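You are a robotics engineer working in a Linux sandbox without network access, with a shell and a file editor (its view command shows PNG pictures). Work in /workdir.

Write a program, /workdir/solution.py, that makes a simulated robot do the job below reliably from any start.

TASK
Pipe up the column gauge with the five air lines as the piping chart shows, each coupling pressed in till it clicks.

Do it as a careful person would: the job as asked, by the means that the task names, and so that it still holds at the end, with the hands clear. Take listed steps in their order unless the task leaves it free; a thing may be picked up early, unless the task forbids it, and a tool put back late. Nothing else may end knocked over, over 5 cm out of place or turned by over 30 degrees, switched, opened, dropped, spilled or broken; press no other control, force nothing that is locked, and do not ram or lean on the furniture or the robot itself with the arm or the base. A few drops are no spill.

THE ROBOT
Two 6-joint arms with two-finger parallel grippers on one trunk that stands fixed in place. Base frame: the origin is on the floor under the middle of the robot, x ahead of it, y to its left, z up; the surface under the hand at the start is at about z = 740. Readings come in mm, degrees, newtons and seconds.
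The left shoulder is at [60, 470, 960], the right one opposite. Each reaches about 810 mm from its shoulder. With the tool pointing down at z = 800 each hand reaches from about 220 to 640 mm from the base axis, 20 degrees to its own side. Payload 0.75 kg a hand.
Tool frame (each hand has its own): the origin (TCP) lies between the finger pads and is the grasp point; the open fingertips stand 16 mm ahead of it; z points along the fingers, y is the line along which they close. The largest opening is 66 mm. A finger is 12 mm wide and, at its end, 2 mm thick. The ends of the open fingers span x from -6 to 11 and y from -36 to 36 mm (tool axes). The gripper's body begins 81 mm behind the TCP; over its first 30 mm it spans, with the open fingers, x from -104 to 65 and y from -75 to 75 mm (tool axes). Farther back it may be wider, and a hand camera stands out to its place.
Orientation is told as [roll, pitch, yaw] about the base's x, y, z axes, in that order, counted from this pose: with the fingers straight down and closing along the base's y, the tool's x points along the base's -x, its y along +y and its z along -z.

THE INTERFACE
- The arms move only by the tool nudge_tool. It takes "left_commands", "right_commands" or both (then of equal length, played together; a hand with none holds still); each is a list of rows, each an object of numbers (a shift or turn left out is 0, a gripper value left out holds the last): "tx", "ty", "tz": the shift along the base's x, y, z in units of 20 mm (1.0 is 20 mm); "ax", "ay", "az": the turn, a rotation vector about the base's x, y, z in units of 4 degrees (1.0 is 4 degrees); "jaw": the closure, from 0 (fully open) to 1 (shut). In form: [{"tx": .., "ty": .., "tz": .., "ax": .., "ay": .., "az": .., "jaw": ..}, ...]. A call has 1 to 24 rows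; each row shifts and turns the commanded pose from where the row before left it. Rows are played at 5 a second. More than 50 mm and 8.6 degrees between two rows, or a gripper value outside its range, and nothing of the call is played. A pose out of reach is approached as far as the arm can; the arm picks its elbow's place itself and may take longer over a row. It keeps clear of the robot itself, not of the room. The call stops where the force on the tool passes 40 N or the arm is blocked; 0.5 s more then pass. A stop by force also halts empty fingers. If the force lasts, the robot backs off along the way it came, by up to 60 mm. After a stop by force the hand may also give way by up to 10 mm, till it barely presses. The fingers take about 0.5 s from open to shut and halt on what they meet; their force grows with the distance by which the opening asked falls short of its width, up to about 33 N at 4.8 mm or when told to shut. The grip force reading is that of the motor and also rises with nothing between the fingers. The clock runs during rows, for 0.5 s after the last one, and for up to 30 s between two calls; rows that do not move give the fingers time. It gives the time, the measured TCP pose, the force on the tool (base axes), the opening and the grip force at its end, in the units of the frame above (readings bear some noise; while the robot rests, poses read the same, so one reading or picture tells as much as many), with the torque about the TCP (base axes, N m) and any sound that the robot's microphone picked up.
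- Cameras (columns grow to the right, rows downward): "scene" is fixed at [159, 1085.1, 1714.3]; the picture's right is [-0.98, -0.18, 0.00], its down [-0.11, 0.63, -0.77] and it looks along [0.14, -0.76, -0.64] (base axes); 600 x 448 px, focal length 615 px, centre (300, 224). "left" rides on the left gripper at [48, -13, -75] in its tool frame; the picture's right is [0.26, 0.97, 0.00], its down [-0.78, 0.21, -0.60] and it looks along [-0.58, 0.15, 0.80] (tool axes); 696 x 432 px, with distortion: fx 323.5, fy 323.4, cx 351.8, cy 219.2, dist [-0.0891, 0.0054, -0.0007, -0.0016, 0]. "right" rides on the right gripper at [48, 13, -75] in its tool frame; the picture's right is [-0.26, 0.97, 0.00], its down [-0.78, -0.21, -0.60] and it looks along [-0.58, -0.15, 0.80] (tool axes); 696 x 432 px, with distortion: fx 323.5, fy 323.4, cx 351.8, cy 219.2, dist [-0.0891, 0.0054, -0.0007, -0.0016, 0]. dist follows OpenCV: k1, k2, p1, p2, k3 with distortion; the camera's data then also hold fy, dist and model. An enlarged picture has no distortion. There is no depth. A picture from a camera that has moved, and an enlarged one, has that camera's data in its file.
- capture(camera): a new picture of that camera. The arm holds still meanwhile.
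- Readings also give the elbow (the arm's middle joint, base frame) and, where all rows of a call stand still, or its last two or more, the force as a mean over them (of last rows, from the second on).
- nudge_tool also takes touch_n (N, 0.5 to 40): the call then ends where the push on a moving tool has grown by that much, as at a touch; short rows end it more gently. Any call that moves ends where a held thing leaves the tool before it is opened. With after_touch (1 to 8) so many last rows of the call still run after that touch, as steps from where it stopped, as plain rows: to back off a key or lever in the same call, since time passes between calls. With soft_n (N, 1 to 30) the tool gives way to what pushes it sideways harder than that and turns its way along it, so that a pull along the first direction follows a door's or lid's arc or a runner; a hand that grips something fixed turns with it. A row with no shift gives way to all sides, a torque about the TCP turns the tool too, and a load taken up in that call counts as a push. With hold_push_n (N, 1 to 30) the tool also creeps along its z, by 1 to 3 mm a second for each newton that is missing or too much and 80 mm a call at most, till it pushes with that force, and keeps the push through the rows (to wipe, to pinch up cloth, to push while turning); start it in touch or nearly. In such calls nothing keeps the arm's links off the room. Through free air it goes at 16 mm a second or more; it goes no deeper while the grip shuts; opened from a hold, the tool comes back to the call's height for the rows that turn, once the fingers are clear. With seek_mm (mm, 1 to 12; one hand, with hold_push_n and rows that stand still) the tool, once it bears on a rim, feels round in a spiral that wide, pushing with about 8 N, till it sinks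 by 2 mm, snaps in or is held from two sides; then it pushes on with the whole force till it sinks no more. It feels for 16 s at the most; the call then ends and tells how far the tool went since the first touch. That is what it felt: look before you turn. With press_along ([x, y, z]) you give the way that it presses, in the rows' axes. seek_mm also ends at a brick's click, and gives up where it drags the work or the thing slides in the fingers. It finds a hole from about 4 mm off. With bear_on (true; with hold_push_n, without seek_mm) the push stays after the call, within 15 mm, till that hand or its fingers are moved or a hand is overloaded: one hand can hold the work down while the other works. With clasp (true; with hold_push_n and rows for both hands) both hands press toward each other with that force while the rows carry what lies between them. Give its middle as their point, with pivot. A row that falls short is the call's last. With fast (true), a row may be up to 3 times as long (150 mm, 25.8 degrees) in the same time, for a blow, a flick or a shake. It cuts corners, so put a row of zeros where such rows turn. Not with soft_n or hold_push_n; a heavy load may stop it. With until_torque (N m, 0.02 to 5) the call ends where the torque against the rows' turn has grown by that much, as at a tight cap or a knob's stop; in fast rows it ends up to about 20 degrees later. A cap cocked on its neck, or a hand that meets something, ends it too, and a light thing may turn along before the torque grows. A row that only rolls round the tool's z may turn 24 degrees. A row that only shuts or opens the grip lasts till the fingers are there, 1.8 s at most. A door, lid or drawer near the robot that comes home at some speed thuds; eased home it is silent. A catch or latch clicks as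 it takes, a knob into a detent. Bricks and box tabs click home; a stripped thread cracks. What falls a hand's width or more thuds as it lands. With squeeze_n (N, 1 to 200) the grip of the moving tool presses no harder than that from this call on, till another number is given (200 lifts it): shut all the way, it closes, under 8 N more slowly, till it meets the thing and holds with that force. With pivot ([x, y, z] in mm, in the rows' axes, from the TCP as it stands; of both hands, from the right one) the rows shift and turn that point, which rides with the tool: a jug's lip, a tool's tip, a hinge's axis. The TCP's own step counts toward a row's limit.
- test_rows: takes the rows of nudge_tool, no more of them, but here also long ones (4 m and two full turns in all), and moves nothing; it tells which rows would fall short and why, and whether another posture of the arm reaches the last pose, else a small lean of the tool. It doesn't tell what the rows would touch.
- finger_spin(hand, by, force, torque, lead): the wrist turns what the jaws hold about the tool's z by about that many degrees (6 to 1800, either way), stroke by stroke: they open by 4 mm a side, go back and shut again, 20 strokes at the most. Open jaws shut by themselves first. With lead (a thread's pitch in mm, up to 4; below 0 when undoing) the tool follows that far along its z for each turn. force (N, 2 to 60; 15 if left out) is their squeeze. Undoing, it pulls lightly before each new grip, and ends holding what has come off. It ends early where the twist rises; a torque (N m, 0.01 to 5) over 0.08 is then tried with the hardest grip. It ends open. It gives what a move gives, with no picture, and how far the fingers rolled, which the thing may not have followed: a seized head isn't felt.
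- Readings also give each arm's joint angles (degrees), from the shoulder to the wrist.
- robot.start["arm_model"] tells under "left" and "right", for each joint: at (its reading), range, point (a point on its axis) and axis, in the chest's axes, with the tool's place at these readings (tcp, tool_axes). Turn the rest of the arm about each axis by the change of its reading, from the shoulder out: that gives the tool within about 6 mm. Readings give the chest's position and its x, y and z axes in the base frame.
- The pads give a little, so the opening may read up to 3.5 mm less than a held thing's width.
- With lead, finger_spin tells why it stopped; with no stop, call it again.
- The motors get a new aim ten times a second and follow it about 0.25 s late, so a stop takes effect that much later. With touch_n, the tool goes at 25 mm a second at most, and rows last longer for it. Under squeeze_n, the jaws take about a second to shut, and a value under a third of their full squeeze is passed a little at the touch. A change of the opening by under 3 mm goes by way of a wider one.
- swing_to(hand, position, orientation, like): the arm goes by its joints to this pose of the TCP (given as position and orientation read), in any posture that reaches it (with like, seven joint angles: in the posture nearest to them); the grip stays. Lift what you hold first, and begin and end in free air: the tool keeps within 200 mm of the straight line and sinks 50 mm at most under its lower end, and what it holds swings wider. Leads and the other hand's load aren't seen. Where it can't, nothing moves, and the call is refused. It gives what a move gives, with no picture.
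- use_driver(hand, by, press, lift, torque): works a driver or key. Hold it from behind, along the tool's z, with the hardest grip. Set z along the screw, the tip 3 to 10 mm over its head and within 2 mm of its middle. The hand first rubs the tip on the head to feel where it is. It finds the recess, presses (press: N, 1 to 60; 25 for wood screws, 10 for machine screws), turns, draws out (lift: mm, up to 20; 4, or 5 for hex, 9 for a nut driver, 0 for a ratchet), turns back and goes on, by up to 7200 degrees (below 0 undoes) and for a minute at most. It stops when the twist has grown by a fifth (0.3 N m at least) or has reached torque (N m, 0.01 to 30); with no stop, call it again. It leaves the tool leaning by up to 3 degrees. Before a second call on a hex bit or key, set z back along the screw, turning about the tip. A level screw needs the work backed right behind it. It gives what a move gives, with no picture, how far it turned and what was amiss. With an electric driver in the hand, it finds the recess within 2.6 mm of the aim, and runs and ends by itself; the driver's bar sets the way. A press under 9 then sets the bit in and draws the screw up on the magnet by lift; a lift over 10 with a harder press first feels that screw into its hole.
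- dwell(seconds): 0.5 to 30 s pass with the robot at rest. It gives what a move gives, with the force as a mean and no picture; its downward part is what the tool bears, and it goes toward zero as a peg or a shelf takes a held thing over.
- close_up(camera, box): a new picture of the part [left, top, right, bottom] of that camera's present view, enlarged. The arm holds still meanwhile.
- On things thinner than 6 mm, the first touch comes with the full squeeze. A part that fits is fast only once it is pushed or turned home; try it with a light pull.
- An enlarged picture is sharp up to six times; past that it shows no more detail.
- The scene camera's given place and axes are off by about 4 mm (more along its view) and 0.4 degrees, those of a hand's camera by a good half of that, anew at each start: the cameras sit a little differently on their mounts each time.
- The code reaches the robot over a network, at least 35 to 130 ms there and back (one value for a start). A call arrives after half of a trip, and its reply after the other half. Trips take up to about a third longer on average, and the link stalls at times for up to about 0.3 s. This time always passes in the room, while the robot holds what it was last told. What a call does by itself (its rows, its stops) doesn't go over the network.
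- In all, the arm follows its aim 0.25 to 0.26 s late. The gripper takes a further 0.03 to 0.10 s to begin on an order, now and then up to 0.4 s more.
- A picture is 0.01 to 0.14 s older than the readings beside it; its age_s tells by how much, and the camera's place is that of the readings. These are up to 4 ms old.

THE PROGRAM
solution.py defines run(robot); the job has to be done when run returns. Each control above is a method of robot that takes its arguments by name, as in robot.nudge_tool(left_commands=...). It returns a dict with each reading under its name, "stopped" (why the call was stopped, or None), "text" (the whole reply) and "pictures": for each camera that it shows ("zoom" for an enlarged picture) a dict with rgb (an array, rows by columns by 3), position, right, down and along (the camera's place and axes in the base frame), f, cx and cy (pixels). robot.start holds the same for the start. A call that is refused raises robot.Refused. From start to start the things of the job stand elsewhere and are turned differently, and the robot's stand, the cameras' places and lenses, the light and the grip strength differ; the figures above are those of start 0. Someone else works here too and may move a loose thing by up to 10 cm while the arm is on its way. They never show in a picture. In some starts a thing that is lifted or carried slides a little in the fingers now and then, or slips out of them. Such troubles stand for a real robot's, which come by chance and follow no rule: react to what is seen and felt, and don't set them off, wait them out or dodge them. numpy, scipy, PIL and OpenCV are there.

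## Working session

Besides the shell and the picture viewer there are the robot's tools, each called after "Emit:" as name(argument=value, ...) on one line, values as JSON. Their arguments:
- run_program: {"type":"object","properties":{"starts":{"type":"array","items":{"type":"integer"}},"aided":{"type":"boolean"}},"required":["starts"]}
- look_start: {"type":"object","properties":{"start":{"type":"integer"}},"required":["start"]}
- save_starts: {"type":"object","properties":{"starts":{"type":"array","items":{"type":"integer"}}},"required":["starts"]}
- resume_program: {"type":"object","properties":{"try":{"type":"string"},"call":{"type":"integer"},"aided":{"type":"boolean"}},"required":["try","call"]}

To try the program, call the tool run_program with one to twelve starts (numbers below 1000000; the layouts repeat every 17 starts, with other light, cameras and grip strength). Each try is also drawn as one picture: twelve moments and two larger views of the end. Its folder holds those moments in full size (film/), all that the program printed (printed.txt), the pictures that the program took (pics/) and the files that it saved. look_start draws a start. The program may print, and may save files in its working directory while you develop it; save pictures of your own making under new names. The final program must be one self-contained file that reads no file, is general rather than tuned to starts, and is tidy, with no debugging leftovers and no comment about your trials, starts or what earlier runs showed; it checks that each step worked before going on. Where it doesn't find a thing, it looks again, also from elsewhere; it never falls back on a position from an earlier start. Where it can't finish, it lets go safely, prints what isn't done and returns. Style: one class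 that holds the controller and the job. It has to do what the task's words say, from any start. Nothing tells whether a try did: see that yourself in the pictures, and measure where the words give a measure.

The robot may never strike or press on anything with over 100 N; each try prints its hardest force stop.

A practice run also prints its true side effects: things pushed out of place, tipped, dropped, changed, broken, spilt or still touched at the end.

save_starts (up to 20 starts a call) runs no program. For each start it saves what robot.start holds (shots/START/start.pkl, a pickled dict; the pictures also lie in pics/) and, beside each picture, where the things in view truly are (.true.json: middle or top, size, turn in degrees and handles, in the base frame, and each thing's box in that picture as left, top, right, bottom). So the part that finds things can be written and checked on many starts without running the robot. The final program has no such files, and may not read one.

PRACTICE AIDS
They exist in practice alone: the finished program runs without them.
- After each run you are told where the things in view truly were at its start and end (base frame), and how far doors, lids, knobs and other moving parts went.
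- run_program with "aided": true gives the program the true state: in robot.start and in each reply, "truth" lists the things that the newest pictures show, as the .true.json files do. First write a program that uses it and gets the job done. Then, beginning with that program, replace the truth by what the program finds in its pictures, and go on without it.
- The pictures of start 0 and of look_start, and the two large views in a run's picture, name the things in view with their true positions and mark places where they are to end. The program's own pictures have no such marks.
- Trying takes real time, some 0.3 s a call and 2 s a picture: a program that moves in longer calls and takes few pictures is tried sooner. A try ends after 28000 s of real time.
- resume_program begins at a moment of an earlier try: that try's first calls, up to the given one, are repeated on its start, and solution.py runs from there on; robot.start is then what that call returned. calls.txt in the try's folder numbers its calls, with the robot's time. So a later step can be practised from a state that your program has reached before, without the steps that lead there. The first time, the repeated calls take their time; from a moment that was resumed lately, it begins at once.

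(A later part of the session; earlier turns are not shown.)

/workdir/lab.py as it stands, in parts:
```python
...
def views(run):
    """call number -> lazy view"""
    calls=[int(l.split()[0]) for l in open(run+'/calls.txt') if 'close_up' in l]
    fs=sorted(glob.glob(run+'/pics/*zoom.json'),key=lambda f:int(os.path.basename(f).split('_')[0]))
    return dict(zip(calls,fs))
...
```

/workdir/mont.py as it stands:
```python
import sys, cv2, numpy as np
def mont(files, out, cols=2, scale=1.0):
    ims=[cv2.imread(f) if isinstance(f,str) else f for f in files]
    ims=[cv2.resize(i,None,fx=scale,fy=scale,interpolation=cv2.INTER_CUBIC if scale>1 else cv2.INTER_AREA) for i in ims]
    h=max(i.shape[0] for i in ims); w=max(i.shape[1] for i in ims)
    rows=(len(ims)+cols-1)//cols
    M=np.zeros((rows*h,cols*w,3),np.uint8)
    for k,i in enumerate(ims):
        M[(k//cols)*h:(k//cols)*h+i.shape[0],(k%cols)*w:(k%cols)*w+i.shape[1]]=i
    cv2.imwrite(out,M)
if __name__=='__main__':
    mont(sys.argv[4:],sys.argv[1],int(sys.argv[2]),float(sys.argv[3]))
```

View /workdir/v/m.jpg

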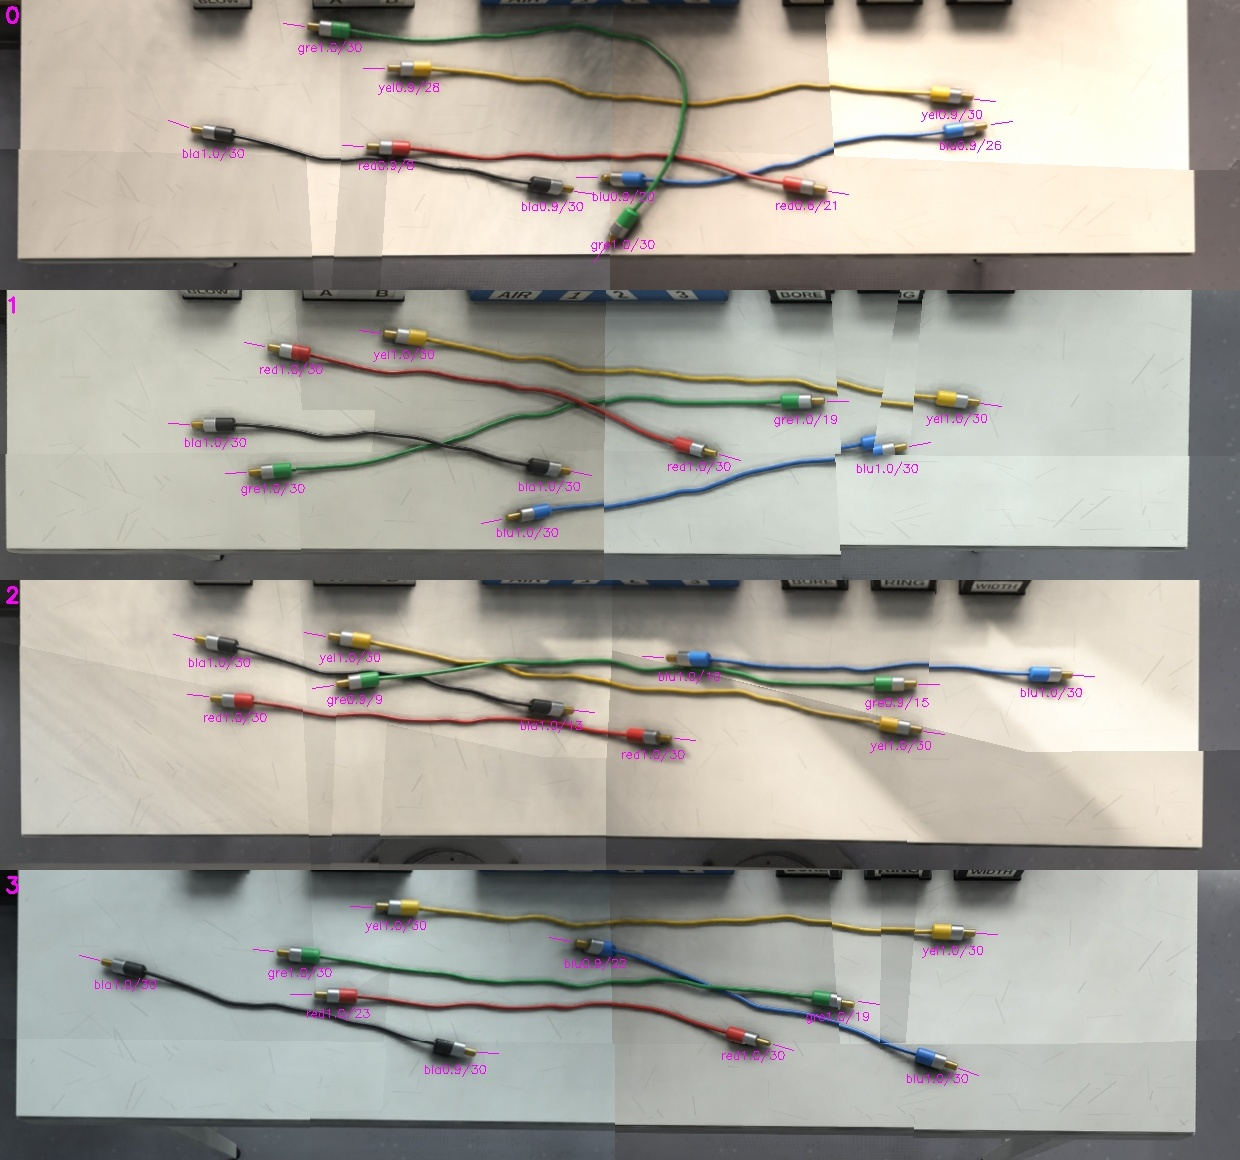

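Emit:
run_program(starts=[0,1,2,3,4,5,6,7,8,9,10,11], aided=true)

```text
start 0: the program ran to its end; ended at 985 s after 836 calls; force stops 0; side effects: none; picture: runs/018_start0/film.png
truly, at the start (base frame, mm): black air line middle [349.0, 240.0, 743.0]; black coupling middle [378.0, 409.0, 747.0], turned -12.0 degrees; black coupling middle [321.0, 71.0, 747.0], turned -12.0 degrees; blue air line middle [350.0, -181.0, 743.0]; blue coupling middle [328.0, -2.0, 747.0], turned 10.0 degrees; blue coupling middle [378.0, -359.0, 747.0], turned 2.0 degrees; yellow air line middle [421.0, -67.0, 742.0]; yellow coupling middle [441.0, 213.0, 747.0], turned -6.0 degrees; yellow coupling middle [411.0, -346.0, 747.0], turned -10.0 degrees; red air line middle [349.0, 23.0, 743.0]; red coupling middle [362.0, 234.0, 747.0], turned -7.0 degrees; red coupling middle [320.0, -185.0, 747.0], turned -99.0 degrees; green air line middle [439.0, 55.0, 744.0]; green coupling middle [482.0, 293.0, 747.0], turned -9.0 degrees; green coupling middle [280.0, -1.0, 747.0], turned 141.0 degrees
truly, at the end (base frame, mm): black air line middle [569.0, 351.0, 870.0]; black coupling middle [540.0, 400.0, 790.0], turned 51.0 degrees; black coupling middle [540.0, 285.0, 789.0], turned 180.0 degrees; blue air line middle [559.0, 151.0, 877.0]; blue coupling middle [540.0, 230.0, 790.0], turned 1.0 degrees; blue coupling middle [540.0, 100.0, 789.0], turned 144.0 degrees; yellow air line middle [505.0, -146.0, 782.0]; yellow coupling middle [540.0, 40.0, 790.0], turned -3.0 degrees; yellow coupling middle [397.0, -387.0, 747.0], turned -21.0 degrees; red air line middle [523.0, -109.0, 789.0]; red coupling middle [540.0, -20.0, 790.0], turned -12.0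 degrees; red coupling middle [540.0, -195.0, 789.0], turned -92.0 degrees; green air line middle [541.0, -248.0, 795.0]; green coupling middle [485.0, -35.0, 747.0], turned 176.0 degrees; green coupling middle [540.0, -375.0, 790.0], turned 161.0 degrees
[ WARN:0@120.335] global loadsave.cpp:1063 imwrite_ Unsupported depth image for selected encoder is fallbacked to CV_8U.
Not done: the yellow line is not in port RING.
Not done: the green line is not in port 3.
RESULT 8 misses 11 0

start 1: the program ran to its end; ended at 508 s after 411 calls; force stops 0; side effects: none; picture: runs/018_start1/film.png
truly, at the start (base frame, mm): black air line middle [364.0, 326.0, 744.0]; black coupling middle [377.0, 497.0, 747.0], turned -5.0 degrees; black coupling middle [335.0, 158.0, 747.0], turned -27.0 degrees; blue air line middle [323.0, 1.0, 743.0]; blue coupling middle [289.0, 179.0, 747.0], turned 9.0 degrees; blue coupling middle [357.0, -177.0, 747.0], turned 9.0 degrees; yellow air line middle [432.0, 27.0, 742.0]; yellow coupling middle [468.0, 306.0, 747.0], turned -12.0 degrees; yellow coupling middle [397.0, -252.0, 747.0], turned -12.0 degrees; red air line middle [416.0, 214.0, 744.0]; red coupling middle [452.0, 422.0, 747.0], turned -14.0 degrees; red coupling middle [358.0, 12.0, 747.0], turned -61.0 degrees; green air line middle [380.0, 174.0, 742.0]; green coupling middle [331.0, 439.0, 747.0], turned 3.0 degrees; green coupling middle [405.0, -95.0, 747.0], turned 0.0 degrees
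truly, at the end (base frame, mm): black air line middle [364.0, 326.0, 744.0]; black coupling middle [377.0, 497.0, 747.0], turned -5.0 degrees; black coupling middle [335.0, 158.0, 747.0], turned -27.0 degrees; blue air line middle [315.0, 25.0, 743.0]; blue coupling middle [258.0, 191.0, 747.0], turned -176.0 degrees; blue coupling middle [383.0, -139.0, 747.0], turned 9.0 degrees; yellow air line middle [516.0, -33.0, 781.0]; yellow coupling middle [428.0, 185.0, 747.0], turned 177.0 degrees; red air line middle [531.0, 223.0, 790.0]; red coupling middle [447.0, 398.0, 747.0], turned 32.0 degrees; green air line middle [380.0, 174.0, 742.0]; green coupling middle [331.0, 439.0, 747.0], turned 3.0 degrees; green coupling middle [405.0, -95.0, 747.0], turned -1.0 degrees
[ WARN:0@95.791] global loadsave.cpp:1063 imwrite_ Unsupported depth image for selected encoder is fallbacked to CV_8U.
Not done: the black line is not in port BLOW or A.
Not done: the blue line is not in port B or AIR.
Not done: the yellow line is not in port 1.
Not done: the red line is not in port BORE.
Not done: the green line is not in port 3 or WIDTH.
RESULT 2 misses 12 0

start 2: the program ran to its end; ended at 663 s after 497 calls; force stops 0; side effects: none; picture: runs/018_start2/film.png
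truly, at the start (base frame, mm): black air line middle [363.0, 237.0, 743.0]; black coupling middle [394.0, 406.0, 747.0], turned -19.0 degrees; black coupling middle [331.0, 69.0, 747.0], turned -15.0 degrees; blue air line middle [377.0, -252.0, 743.0]; blue coupling middle [382.0, -70.0, 747.0], turned -3.0 degrees; blue coupling middle [373.0, -433.0, 747.0], turned -3.0 degrees; yellow air line middle [359.0, -6.0, 742.0]; yellow coupling middle [399.0, 273.0, 747.0], turned -15.0 degrees; yellow coupling middle [319.0, -284.0, 747.0], turned -14.0 degrees; red air line middle [321.0, 178.0, 743.0]; red coupling middle [338.0, 389.0, 747.0], turned -6.0 degrees; red coupling middle [304.0, -32.0, 747.0], turned -6.0 degrees; green air line middle [370.0, -6.0, 744.0]; green coupling middle [357.0, 264.0, 747.0], turned -82.0 degrees; green coupling middle [359.0, -277.0, 747.0], turned -5.0 degrees
truly, at the end (base frame, mm): black air line middle [362.0, 235.0, 743.0]; black coupling middle [394.0, 403.0, 747.0], turned 170.0 degrees; black coupling middle [332.0, 66.0, 747.0], turned 168.0 degrees; blue air line middle [335.0, -142.0, 746.0]; blue coupling middle [383.0, -11.0, 747.0], turned -76.0 degrees; yellow air line middle [509.0, -113.0, 824.0]; yellow coupling middle [490.0, 40.0, 789.0], turned 2.0 degrees; red air line middle [487.0, -73.0, 818.0]; red coupling middle [490.0, -20.0, 790.0], turned 2.0 degrees; red coupling middle [490.0, -195.0, 789.0], turned 67.0 degrees; green air line middle [495.0, -184.0, 816.0]; green coupling middle [490.0, -80.0, 789.0], turned -19.0 degrees; green coupling middle [490.0, -375.0, 790.0], turned 121.0 degrees
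[ WARN:0@741.929] global loadsave.cpp:1063 imwrite_ Unsupported depth image for selected encoder is fallbacked to CV_8U.
Not done: the black line is not in port BLOW or A.
Not done: the blue line is not in port B or AIR.
RESULT 6 misses 7 0

start 3: the program ran to its end; ended at 1015 s after 802 calls; force stops 0; side effects: none; picture: runs/018_start3/film.png
truly, at the start (base frame, mm): black air line middle [414.0, 229.0, 743.0]; black coupling middle [453.0, 395.0, 747.0], turned -15.0 degrees; black coupling middle [375.0, 62.0, 747.0], turned -16.0 degrees; blue air line middle [427.0, -252.0, 743.0]; blue coupling middle [480.0, -79.0, 747.0], turned -19.0 degrees; blue coupling middle [371.0, -425.0, 747.0], turned -26.0 degrees; yellow air line middle [509.0, -159.0, 742.0]; yellow coupling middle [517.0, 122.0, 747.0], turned -4.0 degrees; yellow coupling middle [500.0, -441.0, 747.0], turned -4.0 degrees; red air line middle [419.0, -29.0, 743.0]; red coupling middle [428.0, 182.0, 747.0], turned -2.0 degrees; red coupling middle [391.0, -237.0, 747.0], turned -16.0 degrees; green air line middle [448.0, -51.0, 743.0]; green coupling middle [468.0, 220.0, 747.0], turned -5.0 degrees; green coupling middle [430.0, -321.0, 747.0], turned -8.0 degrees
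truly, at the end (base frame, mm): black air line middle [566.0, 78.0, 793.0]; black coupling middle [590.0, 185.0, 790.0], turned 10.0 degrees; black coupling middle [477.0, -51.0, 747.0], turned 145.0 degrees; blue air line middle [598.0, 52.0, 880.0]; blue coupling middle [590.0, 130.0, 789.0], turned -60.0 degrees; blue coupling middle [590.0, 0.0, 789.0], turned -137.0 degrees; yellow air line middle [649.0, -244.0, 868.0]; yellow coupling middle [590.0, -60.0, 789.0], turned 2.0 degrees; yellow coupling middle [590.0, -385.0, 790.0], turned 156.0 degrees; red air line middle [625.0, -206.0, 886.0]; red coupling middle [590.0, -120.0, 789.0], turned 63.0 degrees; red coupling middle [590.0, -295.0, 790.0], turned 164.0 degrees; green air line middle [582.0, -287.0, 809.0]; green coupling middle [590.0, -180.0, 789.0], turned -66.0 degrees; green coupling middle [590.0, -475.0, 789.0], turned -31.0 degrees
[ WARN:0@122.815] global loadsave.cpp:1063 imwrite_ Unsupported depth image for selected encoder is fallbacked to CV_8U.
Not done: the black line is not in port BLOW.
RESULT 9 misses 6 0

start 4: the program ran to its end; ended at 927 s after 716 calls; force stops 0; side effects: none; picture: runs/018_start4/film.png
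truly, at the start (base frame, mm): black air line middle [385.0, 362.0, 743.0]; black coupling middle [408.0, 532.0, 747.0], turned -10.0 degrees; black coupling middle [363.0, 192.0, 747.0], turned -10.0 degrees; blue air line middle [409.0, -147.0, 743.0]; blue coupling middle [382.0, 33.0, 747.0], turned 2.0 degrees; blue coupling middle [431.0, -327.0, 747.0], turned -1.0 degrees; yellow air line middle [497.0, 90.0, 742.0]; yellow coupling middle [507.0, 372.0, 747.0], turned -5.0 degrees; yellow coupling middle [488.0, -191.0, 747.0], turned -4.0 degrees; red air line middle [414.0, 46.0, 743.0]; red coupling middle [418.0, 256.0, 747.0], turned -8.0 degrees; red coupling middle [382.0, -159.0, 747.0], turned -108.0 degrees; green air line middle [447.0, 51.0, 742.0]; green coupling middle [464.0, 322.0, 747.0], turned -4.0 degrees; green coupling middle [430.0, -220.0, 747.0], turned -3.0 degrees
truly, at the end (base frame, mm): black air line middle [611.0, 401.0, 875.0]; black coupling middle [590.0, 450.0, 789.0], turned 56.0 degrees; black coupling middle [590.0, 335.0, 790.0], turned -163.0 degrees; blue air line middle [618.0, 201.0, 874.0]; blue coupling middle [590.0, 280.0, 790.0], turned 11.0 degrees; blue coupling middle [590.0, 150.0, 789.0], turned -178.0 degrees; yellow air line middle [572.0, -43.0, 813.0]; yellow coupling middle [590.0, 90.0, 789.0], turned -2.0 degrees; yellow coupling middle [590.0, -235.0, 791.0], turned -56.0 degrees; red air line middle [619.0, -72.0, 887.0]; red coupling middle [590.0, 30.0, 789.0], turned -7.0 degrees; red coupling middle [590.0, -145.0, 789.0], turned 179.0 degrees; green air line middle [551.0, -174.0, 798.0]; green coupling middle [590.0, -30.0, 790.0], turned -25.0 degrees; green coupling middle [590.0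, -325.0, 789.0], turned -103.0 degrees
Not done: the yellow line is not in port RING.
RESULT 9 misses 5 1

start 5: the program ran to its end; ended at 956 s after 777 calls; force stops 1, the hardest at 45 N; side effects: none; picture: runs/018_start5/film.png
truly, at the start (base frame, mm): black air line middle [346.0, 295.0, 743.0]; black coupling middle [369.0, 465.0, 747.0], turned -7.0 degrees; black coupling middle [325.0, 124.0, 747.0], turned -6.0 degrees; blue air line middle [307.0, -182.0, 743.0]; blue coupling middle [323.0, -2.0, 747.0], turned -11.0 degrees; blue coupling middle [292.0, -363.0, 747.0], turned -9.0 degrees; yellow air line middle [450.0, -27.0, 742.0]; yellow coupling middle [468.0, 254.0, 747.0], turned -6.0 degrees; yellow coupling middle [432.0, -308.0, 747.0], turned -6.0 degrees; red air line middle [329.0, -86.0, 745.0]; red coupling middle [346.0, 29.0, 747.0], turned -84.0 degrees; red coupling middle [376.0, -252.0, 747.0], turned 171.0 degrees; green air line middle [404.0, 59.0, 744.0]; green coupling middle [433.0, 328.0, 747.0], turned -7.0 degrees; green coupling middle [414.0, -207.0, 747.0], turned -154.0 degrees
truly, at the end (base frame, mm): black air line middle [487.0, 367.0, 793.0]; black coupling middle [352.0, 426.0, 747.0], turned 74.0 degrees; black coupling middle [540.0, 285.0, 790.0], turned -166.0 degrees; blue air line middle [543.0, 203.0, 822.0]; blue coupling middle [540.0, 230.0, 789.0], turned 42.0 degrees; blue coupling middle [540.0, 100.0, 790.0], turned 91.0 degrees; yellow air line middle [584.0, -132.0, 900.0]; yellow coupling middle [540.0, 40.0, 790.0], turned 6.0 degrees; yellow coupling middle [540.0, -285.0, 790.0], turned -164.0 degrees; red air line middle [511.0, -123.0, 784.0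]; red coupling middle [540.0, -20.0, 790.0], turned -153.0 degrees; red coupling middle [540.0, -195.0, 789.0], turned 140.0 degrees; green air line middle [520.0, -35.0, 799.0]; green coupling middle [540.0, -80.0, 789.0], turned -124.0 degrees; green coupling middle [491.0, -163.0, 748.0], turned -7.0 degrees
[ WARN:0@254.601] global loadsave.cpp:1063 imwrite_ Unsupported depth image for selected encoder is fallbacked to CV_8U.
Not done: the black line is not in port BLOW.
Not done: the green line is not in port WIDTH.
RESULT 8 misses 12 1

start 6: the program ran to its end; ended at 317 s after 274 calls; force stops 0; side effects: none; picture: runs/018_start6/film.png
truly, at the start (base frame, mm): black air line middle [354.0, 313.0, 743.0]; black coupling middle [342.0, 484.0, 747.0], turned 2.0 degrees; black coupling middle [367.0, 142.0, 747.0], turned 2.0 degrees; blue air line middle [433.0, -286.0, 745.0]; blue coupling middle [538.0, -141.0, 747.0], turned -51.0 degrees; blue coupling middle [357.0, -450.0, 747.0], turned -20.0 degrees; yellow air line middle [466.0, -1.0, 742.0]; yellow coupling middle [496.0, 280.0, 747.0], turned -4.0 degrees; yellow coupling middle [447.0, -282.0, 747.0], turned 7.0 degrees; red air line middle [410.0, 41.0, 743.0]; red coupling middle [421.0, 252.0, 747.0], turned -4.0 degrees; red coupling middle [398.0, -170.0, 747.0], turned -4.0 degrees; green air line middle [437.0, 118.0, 742.0]; green coupling middle [437.0, 389.0, 747.0], turned -3.0 degrees; green coupling middle [437.0, -154.0, 747.0], turned -3.0 degrees
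truly, at the end (base frame, mm): black air line middle [354.0, 313.0, 743.0]; black coupling middle [342.0, 484.0, 747.0], turned 2.0 degrees; black coupling middle [367.0, 142.0, 747.0], turned 2.0 degrees; blue air line middle [427.0, -282.0, 745.0]; blue coupling middle [537.0, -144.0, 747.0], turned 104.0 degrees; blue coupling middle [358.0, -448.0, 747.0], turned 1.0 degrees; yellow air line middle [466.0, -1.0, 742.0]; yellow coupling middle [495.0, 279.0, 747.0], turned 170.0 degrees; yellow coupling middle [442.0, -281.0, 747.0], turned 2.0 degrees; red air line middle [528.0, -32.0, 789.0]; red coupling middle [366.0, 70.0, 747.0], turned 60.0 degrees; red coupling middle [590.0, -145.0, 790.0], turned 170.0 degrees; green air line middle [436.0, 118.0, 742.0]; green coupling middle [437.0, 389.0, 747.0], turned -2.0 degrees; green coupling middle [435.0, -154.0, 747.0], turned -2.0 degrees
[ WARN:0@85.389] global loadsave.cpp:1063 imwrite_ Unsupported depth image for selected encoder is fallbacked to CV_8U.
Not done: the black line is not in port BLOW or A.
Not done: the blue line is not in port B or AIR.
Not done: the yellow line is not in port 1 or RING.
Not done: the red line is not in port 2.
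Not done: the green line is not in port 3 or WIDTH.
RESULT 1 misses 9 0

start 7: the program ran to its end; ended at 1051 s after 815 calls; force stops 1, the hardest at 43 N; side effects: none; picture: runs/018_start7/film.png
truly, at the start (base frame, mm): black air line middle [315.0, 355.0, 743.0]; black coupling middle [365.0, 518.0, 747.0], turned -19.0 degrees; black coupling middle [264.0, 191.0, 747.0], turned -20.0 degrees; blue air line middle [370.0, -323.0, 743.0]; blue coupling middle [383.0, -142.0, 747.0], turned -3.0 degrees; blue coupling middle [358.0, -504.0, 747.0], turned -5.0 degrees; yellow air line middle [374.0, -54.0, 744.0]; yellow coupling middle [299.0, 212.0, 747.0], turned 26.0 degrees; yellow coupling middle [382.0, -334.0, 747.0], turned -179.0 degrees; red air line middle [381.0, 98.0, 744.0]; red coupling middle [405.0, 303.0, 747.0], turned -14.0 degrees; red coupling middle [429.0, -103.0, 747.0], turned 20.0 degrees; green air line middle [316.0, -47.0, 742.0]; green coupling middle [328.0, 224.0, 747.0], turned -4.0 degrees; green coupling middle [305.0, -319.0, 747.0], turned -5.0 degrees
truly, at the end (base frame, mm): black air line middle [446.0, 325.0, 776.0]; black coupling middle [490.0, 400.0, 789.0], turned 39.0 degrees; black coupling middle [308.0, 257.0, 747.0], turned -72.0 degrees; blue air line middle [454.0, -19.0, 789.0]; blue coupling middle [340.0, -135.0, 747.0], turned -62.0 degrees; blue coupling middle [490.0, 100.0, 789.0], turned 177.0 degrees; yellow air line middle [470.0, -123.0, 797.0]; yellow coupling middle [490.0, 40.0, 789.0], turned 31.0 degrees; yellow coupling middle [490.0, -285.0, 789.0], turned 148.0 degrees; red air line middle [417.0, 19.0, 758.0]; red coupling middle [340.0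, 97.0, 747.0], turned -129.0 degrees; green air line middle [474.0, -193.0, 788.0]; green coupling middle [490.0, -80.0, 790.0], turned -16.0 degrees; green coupling middle [490.0, -375.0, 789.0], turned 3.0 degrees
[ WARN:0@243.202] global loadsave.cpp:1063 imwrite_ Unsupported depth image for selected encoder is fallbacked to CV_8U.
Not done: the black line is not in port A.
Not done: the blue line is not in port B.
Not done: the red line is not in port 2 or BORE.
RESULT 6 misses 6 1

start 8: the program ran to its end; ended at 866 s after 651 calls; force stops 0; side effects: none; picture: runs/018_start8/film.png
truly, at the start (base frame, mm): black air line middle [304.0, 216.0, 744.0]; black coupling middle [318.0, 387.0, 747.0], turned -5.0 degrees; black coupling middle [272.0, 49.0, 747.0], turned -109.0 degrees; blue air line middle [331.0, -295.0, 743.0]; blue coupling middle [316.0, -114.0, 747.0], turned 2.0 degrees; blue coupling middle [345.0, -476.0, 747.0], turned 2.0 degrees; yellow air line middle [474.0, 50.0, 742.0]; yellow coupling middle [481.0, 331.0, 747.0], turned -4.0 degrees; yellow coupling middle [467.0, -232.0, 747.0], turned -4.0 degrees; red air line middle [316.0, -52.0, 743.0]; red coupling middle [293.0, 158.0, 747.0], turned 22.0 degrees; red coupling middle [341.0, -262.0, 747.0], turned 8.0 degrees; green air line middle [411.0, 59.0, 742.0]; green coupling middle [422.0, 330.0, 747.0], turned -5.0 degrees; green coupling middle [401.0, -213.0, 747.0], turned -5.0 degrees
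truly, at the end (base frame, mm): black air line middle [566.0, 349.0, 872.0]; black coupling middle [540.0, 400.0, 789.0], turned 57.0 degrees; black coupling middle [540.0, 285.0, 789.0], turned 166.0 degrees; blue air line middle [567.0, 156.0, 876.0]; blue coupling middle [540.0, 230.0, 789.0], turned 10.0 degrees; blue coupling middle [539.0, 100.0, 790.0], turned -150.0 degrees; yellow air line middle [548.0, -122.0, 806.0]; yellow coupling middle [540.0, 40.0, 789.0], turned 16.0 degrees; yellow coupling middle [540.0, -285.0, 789.0], turned 168.0 degrees; red air line middle [584.0, -133.0, 867.0]; red coupling middle [540.0, -20.0, 789.0], turned 1.0 degrees; red coupling middle [540.0, -195.0, 789.0], turned 174.0 degrees; green air line middle [500.0, -218.0, 798.0]; green coupling middle [540.0, -80.0, 789.0], turned -32.0 degrees; green coupling middle [540.0, -375.0, 789.0], turned 42.0 degrees
[ WARN:0@255.336] global loadsave.cpp:1063 imwrite_ Unsupported depth image for selected encoder is fallbacked to CV_8U.
RESULT 10 misses 3 0

start 9: the program ran to its end; ended at 881 s after 693 calls; force stops 0; side effects: none; picture: runs/018_start9/film.png
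truly, at the start (base frame, mm): black air line middle [334.0, 140.0, 743.0]; black coupling middle [343.0, 311.0, 747.0], turned -5.0 degrees; black coupling middle [334.0, -32.0, 747.0], turned 1.0 degrees; blue air line middle [392.0, -306.0, 745.0]; blue coupling middle [326.0, -138.0, 747.0], turned -69.0 degrees; blue coupling middle [466.0, -471.0, 747.0], turned 20.0 degrees; yellow air line middle [452.0, -38.0, 742.0]; yellow coupling middle [458.0, 244.0, 747.0], turned -4.0 degrees; yellow coupling middle [445.0, -319.0, 747.0], turned -4.0 degrees; red air line middle [366.0, -110.0, 744.0]; red coupling middle [440.0, 81.0, 747.0], turned 2.0 degrees; red coupling middle [347.0, -319.0, 747.0], turned 1.0 degrees; green air line middle [385.0, -72.0, 742.0]; green coupling middle [391.0, 199.0, 747.0], turned -4.0 degrees; green coupling middle [368.0, -341.0, 747.0], turned -7.0 degrees
truly, at the end (base frame, mm): black air line middle [481.0, 261.0, 790.0]; black coupling middle [337.0, 293.0, 747.0], turned 96.0 degrees; black coupling middle [540.0, 185.0, 789.0], turned -175.0 degrees; blue air line middle [506.0, -30.0, 797.0]; blue coupling middle [365.0, -11.0, 747.0], turned -94.0 degrees; blue coupling middle [540.0, 0.0, 789.0], turned 33.0 degrees; yellow air line middle [536.0, -214.0, 795.0]; yellow coupling middle [540.0, -60.0, 789.0], turned 1.0 degrees; yellow coupling middle [540.0, -385.0, 796.0], turned 164.0 degrees; red air line middle [472.0, -219.0, 766.0]; red coupling middle [540.0, -120.0, 789.0], turned 29.0 degrees; red coupling middle [395.0, -396.0, 747.0], turned 130.0 degrees; green air line middle [535.0, -285.0, 815.0]; green coupling middle [540.0, -475.0, 790.0], turned -67.0 degrees; green coupling middle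 [540.0, -180.0, 789.0], turned 177.0 degrees
[ WARN:0@84.112] global loadsave.cpp:1063 imwrite_ Unsupported depth image for selected encoder is fallbacked to CV_8U.
Not done: the black line is not in port BLOW.
Not done: the blue line is not in port B.
Not done: the yellow line is not in port RING.
Not done: the red line is not in port BORE.
RESULT 6 misses 3 2

start 10: the program ran to its end; ended at 362 s after 305 calls; force stops 0; side effects: none; picture: runs/018_start10/film.png
truly, at the start (base frame, mm): black air line middle [330.0, 219.0, 743.0]; black coupling middle [328.0, 390.0, 747.0], turned -1.0 degrees; black coupling middle [333.0, 47.0, 747.0], turned -2.0 degrees; blue air line middle [342.0, -240.0, 743.0]; blue coupling middle [298.0, -64.0, 747.0], turned 9.0 degrees; blue coupling middle [381.0, -417.0, 747.0], turned 8.0 degrees; yellow air line middle [452.0, -98.0, 742.0]; yellow coupling middle [493.0, 176.0, 747.0], turned -24.0 degrees; yellow coupling middle [450.0, -378.0, 747.0], turned -2.0 degrees; red air line middle [365.0, 66.0, 743.0]; red coupling middle [369.0, 277.0, 747.0], turned -1.0 degrees; red coupling middle [334.0, -141.0, 747.0], turned -18.0 degrees; green air line middle [394.0, -20.0, 745.0]; green coupling middle [445.0, 246.0, 747.0], turned -13.0 degrees; green coupling middle [320.0, -280.0, 747.0], turned 157.0 degrees
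truly, at the end (base frame, mm): black air line middle [330.0, 219.0, 743.0]; black coupling middle [328.0, 390.0, 747.0], turned -1.0 degrees; black coupling middle [333.0, 47.0, 747.0], turned -2.0 degrees; blue air line middle [342.0, -240.0, 743.0]; blue coupling middle [298.0, -64.0, 747.0], turned 9.0 degrees; blue coupling middle [381.0, -417.0, 747.0], turned 8.0 degrees; yellow air line middle [441.0, -161.0, 787.0]; yellow coupling middle [540.0, -60.0, 789.0], turned -53.0 degrees; yellow coupling middle [491.0, -379.0, 747.0], turned -155.0 degrees; red air line middle [365.0, 66.0, 743.0]; red coupling middle [369.0, 277.0, 747.0], turned -1.0 degrees; red coupling middle [334.0, -141.0, 747.0], turned -18.0 degrees; green air line middle [394.0, -20.0, 745.0]; green coupling middle [445.0, 246.0, 747.0], turned -13.0 degrees; green coupling middle [320.0, -280.0, 747.0], turned 157.0 degrees
[ WARN:0@72.916] global loadsave.cpp:1063 imwrite_ Unsupported depth image for selected encoder is fallbacked to CV_8U.
Not done: the black line is not in port BLOW or A.
Not done: the blue line is not in port B or AIR.
Not done: the yellow line is not in port RING.
Not done: the red line is not in port 2 or BORE.
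Not done: the green line is not in port 3 or WIDTH.
RESULT 1 misses 11 0

start 11: the program ran to its end; ended at 666 s after 526 calls; force stops 0; side effects: none; picture: runs/018_start11/film.png
truly, at the start (base frame, mm): black air line middle [432.0, 253.0, 743.0]; black coupling middle [443.0, 425.0, 747.0], turned -6.0 degrees; black coupling middle [421.0, 82.0, 747.0], turned -6.0 degrees; blue air line middle [383.0, -253.0, 744.0]; blue coupling middle [320.0, -83.0, 747.0], turned -77.0 degrees; blue coupling middle [447.0, -422.0, 747.0], turned 17.0 degrees; yellow air line middle [450.0, -11.0, 742.0]; yellow coupling middle [448.0, 270.0, 747.0], turned -2.0 degrees; yellow coupling middle [452.0, -293.0, 747.0], turned -2.0 degrees; red air line middle [347.0, -43.0, 743.0]; red coupling middle [351.0, 169.0, 747.0], turned -5.0 degrees; red coupling middle [327.0, -252.0, 747.0], turned -6.0 degrees; green air line middle [377.0, 14.0, 743.0]; green coupling middle [385.0, 286.0, 747.0], turned -4.0 degrees; green coupling middle [366.0, -257.0, 747.0], turned -155.0 degrees
truly, at the end (base frame, mm): black air line middle [568.0, 279.0, 869.0]; black coupling middle [540.0, 350.0, 789.0], turned 14.0 degrees; black coupling middle [540.0, 235.0, 789.0], turned 180.0 degrees; blue air line middle [401.0, -282.0, 746.0]; blue coupling middle [358.0, -108.0, 747.0], turned -157.0 degrees; blue coupling middle [461.0, -451.0, 747.0], turned 29.0 degrees; yellow air line middle [508.0, -78.0, 794.0]; yellow coupling middle [540.0, -10.0, 792.0], turned -11.0 degrees; yellow coupling middle [434.0, -239.0, 747.0], turned 19.0 degrees; red air line middle [450.0, -162.0, 770.0]; red coupling middle [540.0, -70.0, 791.0], turned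 -21.0 degrees; red coupling middle [365.0, -320.0, 747.0], turned -174.0 degrees; green air line middle [427.0, -112.0, 796.0]; green coupling middle [540.0, -130.0, 791.0], turned -72.0 degrees; green coupling middle [387.0, -279.0, 747.0], turned 176.0 degrees
Not done: the blue line is not in port B or AIR.
Not done: the yellow line is not in port 1 or RING.
Not done: the red line is not in port 2 or BORE.
Not done: the green line is not in port 3 or WIDTH.
RESULT 2 misses 2 3
```

```bash
cd /workdir && cat > rep.py <<'E'
import sys,glob,re
def steps(run):
    out=[]; cur=None; n=0
    for l in open(run+'/log.txt'):
        if l.startswith('SURVEY'): n=int(l.split()[2]); cur=None
        elif l.startswith('STEP'): cur=[n,l.strip()]; out.append(cur)
        elif cur is not None: cur.append(l.strip())
    return out
def short(l): return re.sub(r'\[ ','[',re.sub(r' +',' ',l))
if __name__=='__main__':
    pat=sys.argv[1]; key=sys.argv[2]; tail=int(sys.argv[3]) if len(sys.argv)>3 else 2
    for run in sorted(glob.glob('runs/%s*'%pat) if '_' not in pat else ['runs/'+pat]):
        for s in steps(run):
            k=[i for i,l in enumerate(s[1:],1) if key in l]
            if k:
                w=s[1].split(); i=k[0]
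                print(run.split('start')[1],s[0],w[1][0],w[2][:3],short(re.search(r'-> (.*?) cost',s[1]).group(1))[:5],'|',' | '.join(short(l)[:70] for l in s[max(2,i-tail):i+(key not in('PICK FAILED',))]))
E
python3 rep.py 018 "PICK FAILED" 2 | cut -c1-150
```

```text
0 25 l gre 3 | lying 0.94 fit 0.99 [0.3 -4.2 0. ] [0.5 -0.3 -3.9] -3.3 clear 20.8
0 41 r gre 3 | lying 1.00 fit 0.79 [-0.7 0.7 0. ] [-0.3 0.1 2.8] -0.3 clear 7.7 | down miss [0.2 1.4 0.1] 0
0 62 l gre 3 | lying 0.96 fit 0.98 [0.4 -4.7 0. ] [0.5 0.4 -2.9] -2.8 clear 8.6
0 166 r red BORE | down miss [-0.4 -0. 0.5] 2 | lying 0.24 fit 0.24 [1. -2.5 0. ] [1.2 4.2 8. ] 4.5 clear 30.0
0 234 r yel RING | lying 0.64 fit 0.89 [0.7 -2.6 0. ] [0.8 0.2 6. ] 1.3 clear 8.0 | down miss [-0.3 0.6 0.9] 2
0 503 r yel RING | lying 0.75 fit 0.87 [-5.8 5.6 0. ] [1.4 -0.6 5.2] 1.5 clear 6.5 | down miss [-0.4 -0.9 -0.2] 0
0 668 r yel RING | lying 0.69 fit 0.87 [1. -3.2 0. ] [1.3 -0.8 5.7] 1.3 clear 6.4 | down miss [1.8 1.4 0.9] 0
0 719 r yel RING | lying 0.68 fit 0.90 [-2.2 2.4 0. ] [1.6 1.3 4.1] 0.6 clear 6.8 | down miss [1.9 0.6 1.1] 0
0 740 r yel RING | lying 0.67 fit 0.92 [0.9 -1.8 0. ] [0.6 -0.2 3.9] 0.9 clear 7.0 | down miss [-0.3 0.6 0.4] 0
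0 761 r yel RING | lying 0.71 fit 0.92 [0.7 -0.6 0. ] [1.2 0.2 4.5] 0.9 clear 6.6 | down miss [-1.1 -1.1 -0.9] 0
0 782 r yel RING | lying 0.69 fit 0.93 [-1.4 0.6 0. ] [1.6 1.7 4.3] 0.7 clear 7.1 | down miss [-0.9 -0.2 -0.8] 0
1 28 l yel 1 | lying 1.00 fit 0.90 [4.5 -11.2 0. ] [0.9 0.8 -0.6] -1.5 clear 7.7 | down miss [0. -0.2 -0.2] 0
1 92 l yel 1 | lying 1.00 fit 0.94 [5.2 -13.3 0. ] [0.6 0.2 -2.9] -0.3 clear 7.1 | down miss [-2.3 0.4 -1.6] 0
1 113 l bla A | lying 0.92 fit 0.79 [-5.9 -5.1 0. ] [-2.1 -1.8 -16.1] -1.1 clear 30.0 | down miss [1.4 -1.5 1.2] 0
1 134 l red 2 | lying 1.00 fit 0.91 [8.9 -14.1 0. ] [0.9 0.8 0.1] -1.7 clear 7.4 | down miss [-0.5 0. -0.2] 1
1 156 l blu B | lying 1.00 fit 0.86 [2.1 -9.3 0. ] [0.5 0.3 -6.7] -0.3 clear 7.7 | down miss [0.1 -0.1 0.2] 0
1 177 l yel 1 | lying 1.00 fit 0.97 [-3.6 -4.7 0. ] [0.5 0.6 -2.8] -0.2 clear 7.5 | down miss [0.8 0.7 -0.2] 0
1 251 l bla A | lying 0.89 fit 0.78 [-13.6 -3.2 0. ] [-2.4 -2.2 -16.3] -1.0 clear 30.0 | down miss [1.3 -0.7 0.2] 0
1 272 l bla A | lying 0.84 fit 0.85 [13. -14.2 0. ] [1.5 1.6 0.2] 0.8 clear 30.0 | down miss [-1. 1.3 -0.7] 0
1 293 l gre 3 | lying 0.99 fit 0.93 [6.9 -9.9 0. ] [0. 0.8 -2.5] 0.4 clear 30.0 | down miss [-0.7 0.4 -0.5] 0
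1 314 l yel 1 | lying 1.00 fit 0.96 [0.1 -6.9 0. ] [0.2 -0.6 -2. ] 0.0 clear 30.0 | down miss [-0.5 0.5 -0.9] 1
1 336 l blu B | lying 1.00 fit 0.88 [-0.2 -5.7 0. ] [0.4 0. -6.7] -0.3 clear 7.4 | down miss [-0.2 2.3 -1.8] 0
1 387 l blu B | lying 1.00 fit 0.77 [13.2 -21.3 0. ] [1.5 -0.9 -8. ] 0.7 clear 30.0 | down miss [-0.6 1.3 -0.1] 1
10 25 r red BORE | lying 0.96 fit 0.93 [19. -2.2 0. ] [-0.8 0.5 7.8] 1.7 clear 7.7 | down miss [0.2 0.4 -0.4] 0
10 46 r gre 3 | lying 0.96 fit 0.91 [12.6 -6.9 0. ] [-0.9 0.4 7.3] 3.3 clear 8.1 | down miss [-0.6 0.1 -0.3] 0
10 67 r yel RING | lying 0.88 fit 0.95 [18.7 -11.3 0. ] [-0.9 -0.1 13. ] 0.7 clear 6.9 | down miss [1.1 -0.7 4.1] 3
10 92 l bla A | lying 0.72 fit 0.88 [13.3 6.6 0. ] [1.3 -1.7 8.4] 0.4 clear 30.0 | down miss [0.1 0.9 -0.5] 2
10 166 r red BORE | lying 0.95 fit 0.91 [19.5 -3.7 0. ] [-0.4 1.4 7.8] 1.9 clear 7.7 | down miss [0.3 1.7 2.5] 0
10 187 r gre 3 | lying 0.96 fit 0.89 [12.2 -6.3 0. ] [-0.9 -0. 7. ] 3.3 clear 8.2 | down miss [-0.2 -0.6 -1.3] 0
10 208 r yel RING | lying 1.00 fit 0.96 [19. -11.3 0. ] [-2.9 1.3 12.9] 0.6 clear 8.7
10 224 r yel RING | lying 1.00 fit 0.95 [18.2 7.5 0. ] [-1.8 -1.3 12.3] 0.7 clear 8.2
10 240 r red BORE | lying 0.95 fit 0.91 [21. -6.9 0. ] [-0.5 1.9 8.6] 1.4 clear 7.6 | down miss [-0.7 -0.9 0.2] 1
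10 261 l bla A | down miss [0.6 1.9 -0.2] 0 | lying 0.44 fit 0.36 [-1.7 6.5 0. ] [0.2 -2.3 7.1] 4.7 clear 30.0
10 282 r gre 3 | lying 0.94 fit 0.90 [12.3 -4.6 0. ] [-0.8 0.2 7.1] 3.3 clear 8.2 | down miss [0.2 -0.9 0.2] 0
11 134 l bla A | down miss [-0.5 -0.5 0.2] 0 | lying 0.28 fit 0.40 [1.5 -0.7 0. ] [2.5 0. -4.4] -6.3 clear 30.0
11 440 r red (arra | down miss [-0.5 0.6 -0.4] 0 | lying 0.29 fit 0.29 [-1.1 -0.9 0. ] [-0.8 1.7 -1.9] 4.6 clear 30.0
2 214 l bla A | lying 1.00 fit 0.87 [0.6 -1.3 0. ] [2.5 0.5 2.6] -6.2 clear 7.4 | down miss [2. 0.1 0.3] 0
2 329 l bla A | lying 0.84 fit 0.91 [-6.2 -1.7 0. ] [2.8 -1. -1.4] 4.4 clear 30.0 | down miss [0.1 0.1 -0.5] 0
2 350 l bla A | lying 1.00 fit 0.79 [-2.4 -3.2 0. ] [2.4 0.2 1.7] -5.3 clear 30.0 | down miss [0.5 -1.5 0.9] 0
2 371 l bla A | lying 0.93 fit 0.90 [-7.8 -3.1 0. ] [2.8 -0.1 -1.2] 4.4 clear 30.0 | down miss [-0.2 -0.1 -1.2] 0
2 392 r blu AIR | down miss [-0.2 -0.5 -0.2] 2 | lying 0.29 fit 0.31 [-3.7 -4.5 0. ] [0.6 -2.4 -11.9] 4.4 clear 30.0
2 415 r blu (arra | down miss [0.5 0.8 -0. ] 0 | lying 0.22 fit 0.26 [0.5 -1.5 0. ] [0.6 -0.7 -7.6] 5.0 clear 30.0
2 436 l bla A | lying 1.00 fit 0.82 [1.1 -2.3 0. ] [2.4 0.7 2. ] -5.3 clear 30.0 | down miss [-0.5 -0.8 1.1] 0
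3 25 r red BORE | down miss [-1.4 -0.7 -2.9] 0 | lying 0.29 fit 0.39 [-1.8 -1.1 0. ] [-1.9 2.7 -0.9] 7.4 clear 30.0
3 46 r gre 3 | lying 0.98 fit 0.94 [7.4 -2.1 0. ] [0.1 -0.8 0.5] 2.7 clear 7.7 | down miss [-0.7 -0.4 -0.1] 0
3 157 l bla A | lying 0.92 fit 0.94 [-0.5 0.5 0. ] [2.8 0.8 0.6] -5.7 clear 30.0 | down miss [-1.1 1.8 -1.7] 0
3 221 l bla BLOW | lying 1.00 fit 0.77 [-2.6 -1.7 0. ] [0.9 0.3 0.8] -0.4 clear 30.0
3 237 l bla BLOW | lying 1.00 fit 0.77 [-1.6 -0.8 0. ] [0.4 0.3 0.4] -0.6 clear 30.0
3 332 r red BORE | down miss [-0.7 -0. -1.5] 0 | lying 0.26 fit 0.33 [-1.6 -0.1 0. ] [-1.3 -0.1 -8.2] 5.8 clear 30.0
4 206 r yel RING | lying 1.00 fit 0.85 [5. -2.2 0. ] [1. -0.6 1.5] 0.2 clear 30.0
4 222 r gre WIDTH | down miss [0.9 -1.2 1.9] 0 | lying 0.70 fit 0.74 [-0.2 -0.2 0. ] [1.3 1.4 1.3] -1.8 clear 30.0
4 335 r yel RING | lying 0.99 fit 0.85 [5.7 3.4 0. ] [0.9 -0.5 1.5] 0.2 clear 30.0
4 542 r yel RING | lying 1.00 fit 0.87 [4.4 -6.1 0. ] [0.8 -0.3 1.4] 0.7 clear 14.4
4 558 r yel RING | lying 1.00 fit 0.89 [3.9 -4.3 0. ] [0.8 -0.9 1.8] 0.7 clear 12.4
5 70 r yel RING | down miss [1.6 1.1 0.6] 1 | lying 0.33 fit 0.37 [1.3 2.2 0. ] [-1.9 0.1 -6.4] 4.1 clear 30.0
5 92 l bla A | lying 0.92 fit 0.92 [-9.4 -4.4 0. ] [2. -2. -5.9] -6.2 clear 30.0 | down miss [1.8 0.4 0.1] 0
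5 113 l gre 3 | touch [0. -0.9 -1.8] True [-1.6, -0.4, 2.3] | width 12.8
5 192 l bla A | lying 0.98 fit 0.97 [-1.4 -4. 0. ] [2.6 0.9 4.9] 6.1 clear 30.0 | down miss [-0.7 1.1 -0.4] 2
5 458 l bla (arra | lying 0.87 fit 0.71 [-9.7 10. 0. ] [1. 1.7 -7. ] -1.5 clear 30.0 | down miss [1.2 -1.2 1.4] 0
5 479 l bla (arra | lying 0.87 fit 0.79 [-10.5 4.2 0. ] [0.7 0.9 -1.6] -1.5 clear 30.0 | down miss [0.5 -0.3 1.4] 0
5 500 r blu (arra | touch [0.5 -2.2 9.7] True [-2.7, 0.4, 6.3] | touch [0.5 -2.1 9.7] True [-0.4, 0.5, 5.4]
5 650 l bla (arra | lying 0.82 fit 0.80 [-10. 8.1 0. ] [1. 1.1 -2.9] -1.6 clear 30.0 | down miss [-0.1 1.2 0.3] 0
5 681 l bla (arra | lying 0.83 fit 0.79 [-10.7 5.7 0. ] [0.9 0.9 -1.8] -1.9 clear 30.0 | down miss [1.9 -0.1 0.1] 0
5 702 l bla (arra | lying 0.80 fit 0.81 [-14.6 16.5 0. ] [1. 1.1 -1.7] -1.5 clear 30.0 | down miss [1.4 -0.4 0.9] 0
5 723 l bla (arra | lying 0.87 fit 0.80 [-12.7 14. 0. ] [0.9 1.1 -1.8] -1.8 clear 30.0 | down miss [0.2 -1. 0.6] 0
5 744 l bla (arra | lying 0.86 fit 0.80 [-11.1 7.8 0. ] [0.9 0.9 -1.9] -1.4 clear 30.0 | down miss [0. -0.2 0.9] 0
6 26 l gre 3 | lying 0.90 fit 0.97 [12.3 1.3 0. ] [-0. 0.9 7.6] -1.3 clear 30.0 | down miss [-2. 0.3 -0.1] 1
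6 48 l red 2 | lying 0.97 fit 0.96 [15.1 0.2 0. ] [-0.6 -0.2 11.5] -1.0 clear 9.6 | down miss [-0.5 0. -0.8] 0
6 112 l gre 3 | lying 0.92 fit 0.93 [11.6 1.1 0. ] [-0.3 0.7 8. ] -0.2 clear 30.0 | down miss [-0.7 -0. -0.3] 1
6 134 r gre 3 | width 9.2 | STOP call 147 stopped in row 3 (right hand): the held thing left the t
6 161 l yel 1 | lying 0.95 fit 0.86 [13.1 1.1 0. ] [-0.8 -2. 10.7] -1.8 clear 30.0 | down miss [-1.2 0.6 -1.1] 0
6 182 l bla A | lying 0.69 fit 0.83 [4.3 5.7 0. ] [0.6 -1.7 0.2] 1.6 clear 30.0 | down miss [-0.3 0.1 0. ] 0
6 203 r yel RING | width 12.7 | STOP call 216 stopped in row 8 (right hand): the held thing left the t
6 229 l gre 3 | lying 0.91 fit 0.93 [13. 0.6 0. ] [-0.1 1.2 8. ] -0.6 clear 30.0 | down miss [-1. 1.9 0.3] 1
6 251 l bla A | lying 0.91 fit 0.86 [15.4 -0.1 0. ] [0.7 0.9 8.4] -0.9 clear 30.0 | down miss [0.4 -1.5 -0. ] 0
7 72 r gre WIDTH | lying 0.91 fit 0.82 [-4.9 4.3 0. ] [0.9 -0.2 -5.5] 2.4 clear 30.0 | down miss [-0.4 -1. 1.1] 1
7 174 l bla A | lying 0.58 fit 0.83 [-11.1 5.5 0. ] [1.7 -0.7 -1.7] -4.9 clear 24.6 | down miss [0.8 -1.5 -0.1] 0
7 243 r yel RING | down miss [-0.3 -2.3 -0.6] 0 | lying 0.26 fit 0.26 [1.8 -4.8 0. ] [-0.3 -0.8 -7.3] 4.3 clear 30.0
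7 264 r yel RING | lying 0.96 fit 0.82 [-4.5 7.1 0. ] [1. -0.7 -6.3] 2.7 clear 22.3 | down miss [-1.1 -1.4 0.1] 1
7 336 l bla A | touch [1.5 0.5 12.8] True [-0.4, 0.0, 6.5] | touch [1.5 0.7 13.1] True [0.9, 0.1, 3.2]
7 366 l bla A | lying 0.89 fit 0.83 [-6.1 0.8 0. ] [-0.3 1. -1.6] -0.7 clear 30.0 | down miss [1.2 -1.8 1.6] 0
8 77 r gre WIDTH | lying 0.94 fit 0.96 [-0.2 -4.2 0. ] [0.1 0.7 1. ] 0.3 clear 30.0 | down miss [0.7 1.1 1.3] 0
8 98 l yel 1 | lying 1.00 fit 0.91 [3.1 -0.8 0. ] [0.3 0.4 5.7] -0.9 clear 7.6
8 341 r red BORE | down miss [-1. -0.1 0.1] 1 | lying 0.23 fit 0.26 [1.1 -2.5 0. ] [-1.3 2.3 -0.1] 8.1 clear 30.0
9 25 l yel 1 | lying 1.00 fit 0.84 [2.6 14.2 0. ] [-0.7 -1.7 5.8] -0.1 clear 30.0 | down miss [-0.5 -1.7 -0.3] 0
9 499 l bla (arra | lying 1.00 fit 0.89 [-14.8 22.5 0. ] [0. 1.1 -5.3] 0.2 clear 30.0 | down miss [0. -1.2 -0.7] 0
9 675 r blu (arra | lying 1.00 fit 0.94 [-6.9 9.6 0. ] [-0.9 0.4 3.8] 1.5 clear 30.0
```

```bash
cd /workdir && python3 - <<'E'
from lab import *
from mont import mont
ims=[]
for run,c in (('018_start1',28),('018_start6',26),('018_start2',214),('018_start10',25),('018_start0',166),('018_start5',458)):
    V=views('runs/'+run); cs=[k for k in V if k>c][:2]
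    for k in cs:
        im=cv2.imread(V[k][:-5]+'.png'); cv2.putText(im,'%s %d'%(run[-2:],k),(5,25),0,.8,(255,0,255),2); ims.append(im)
mont(ims,'v/m.jpg',4,0.45)
E
```

```text
(no output)
```

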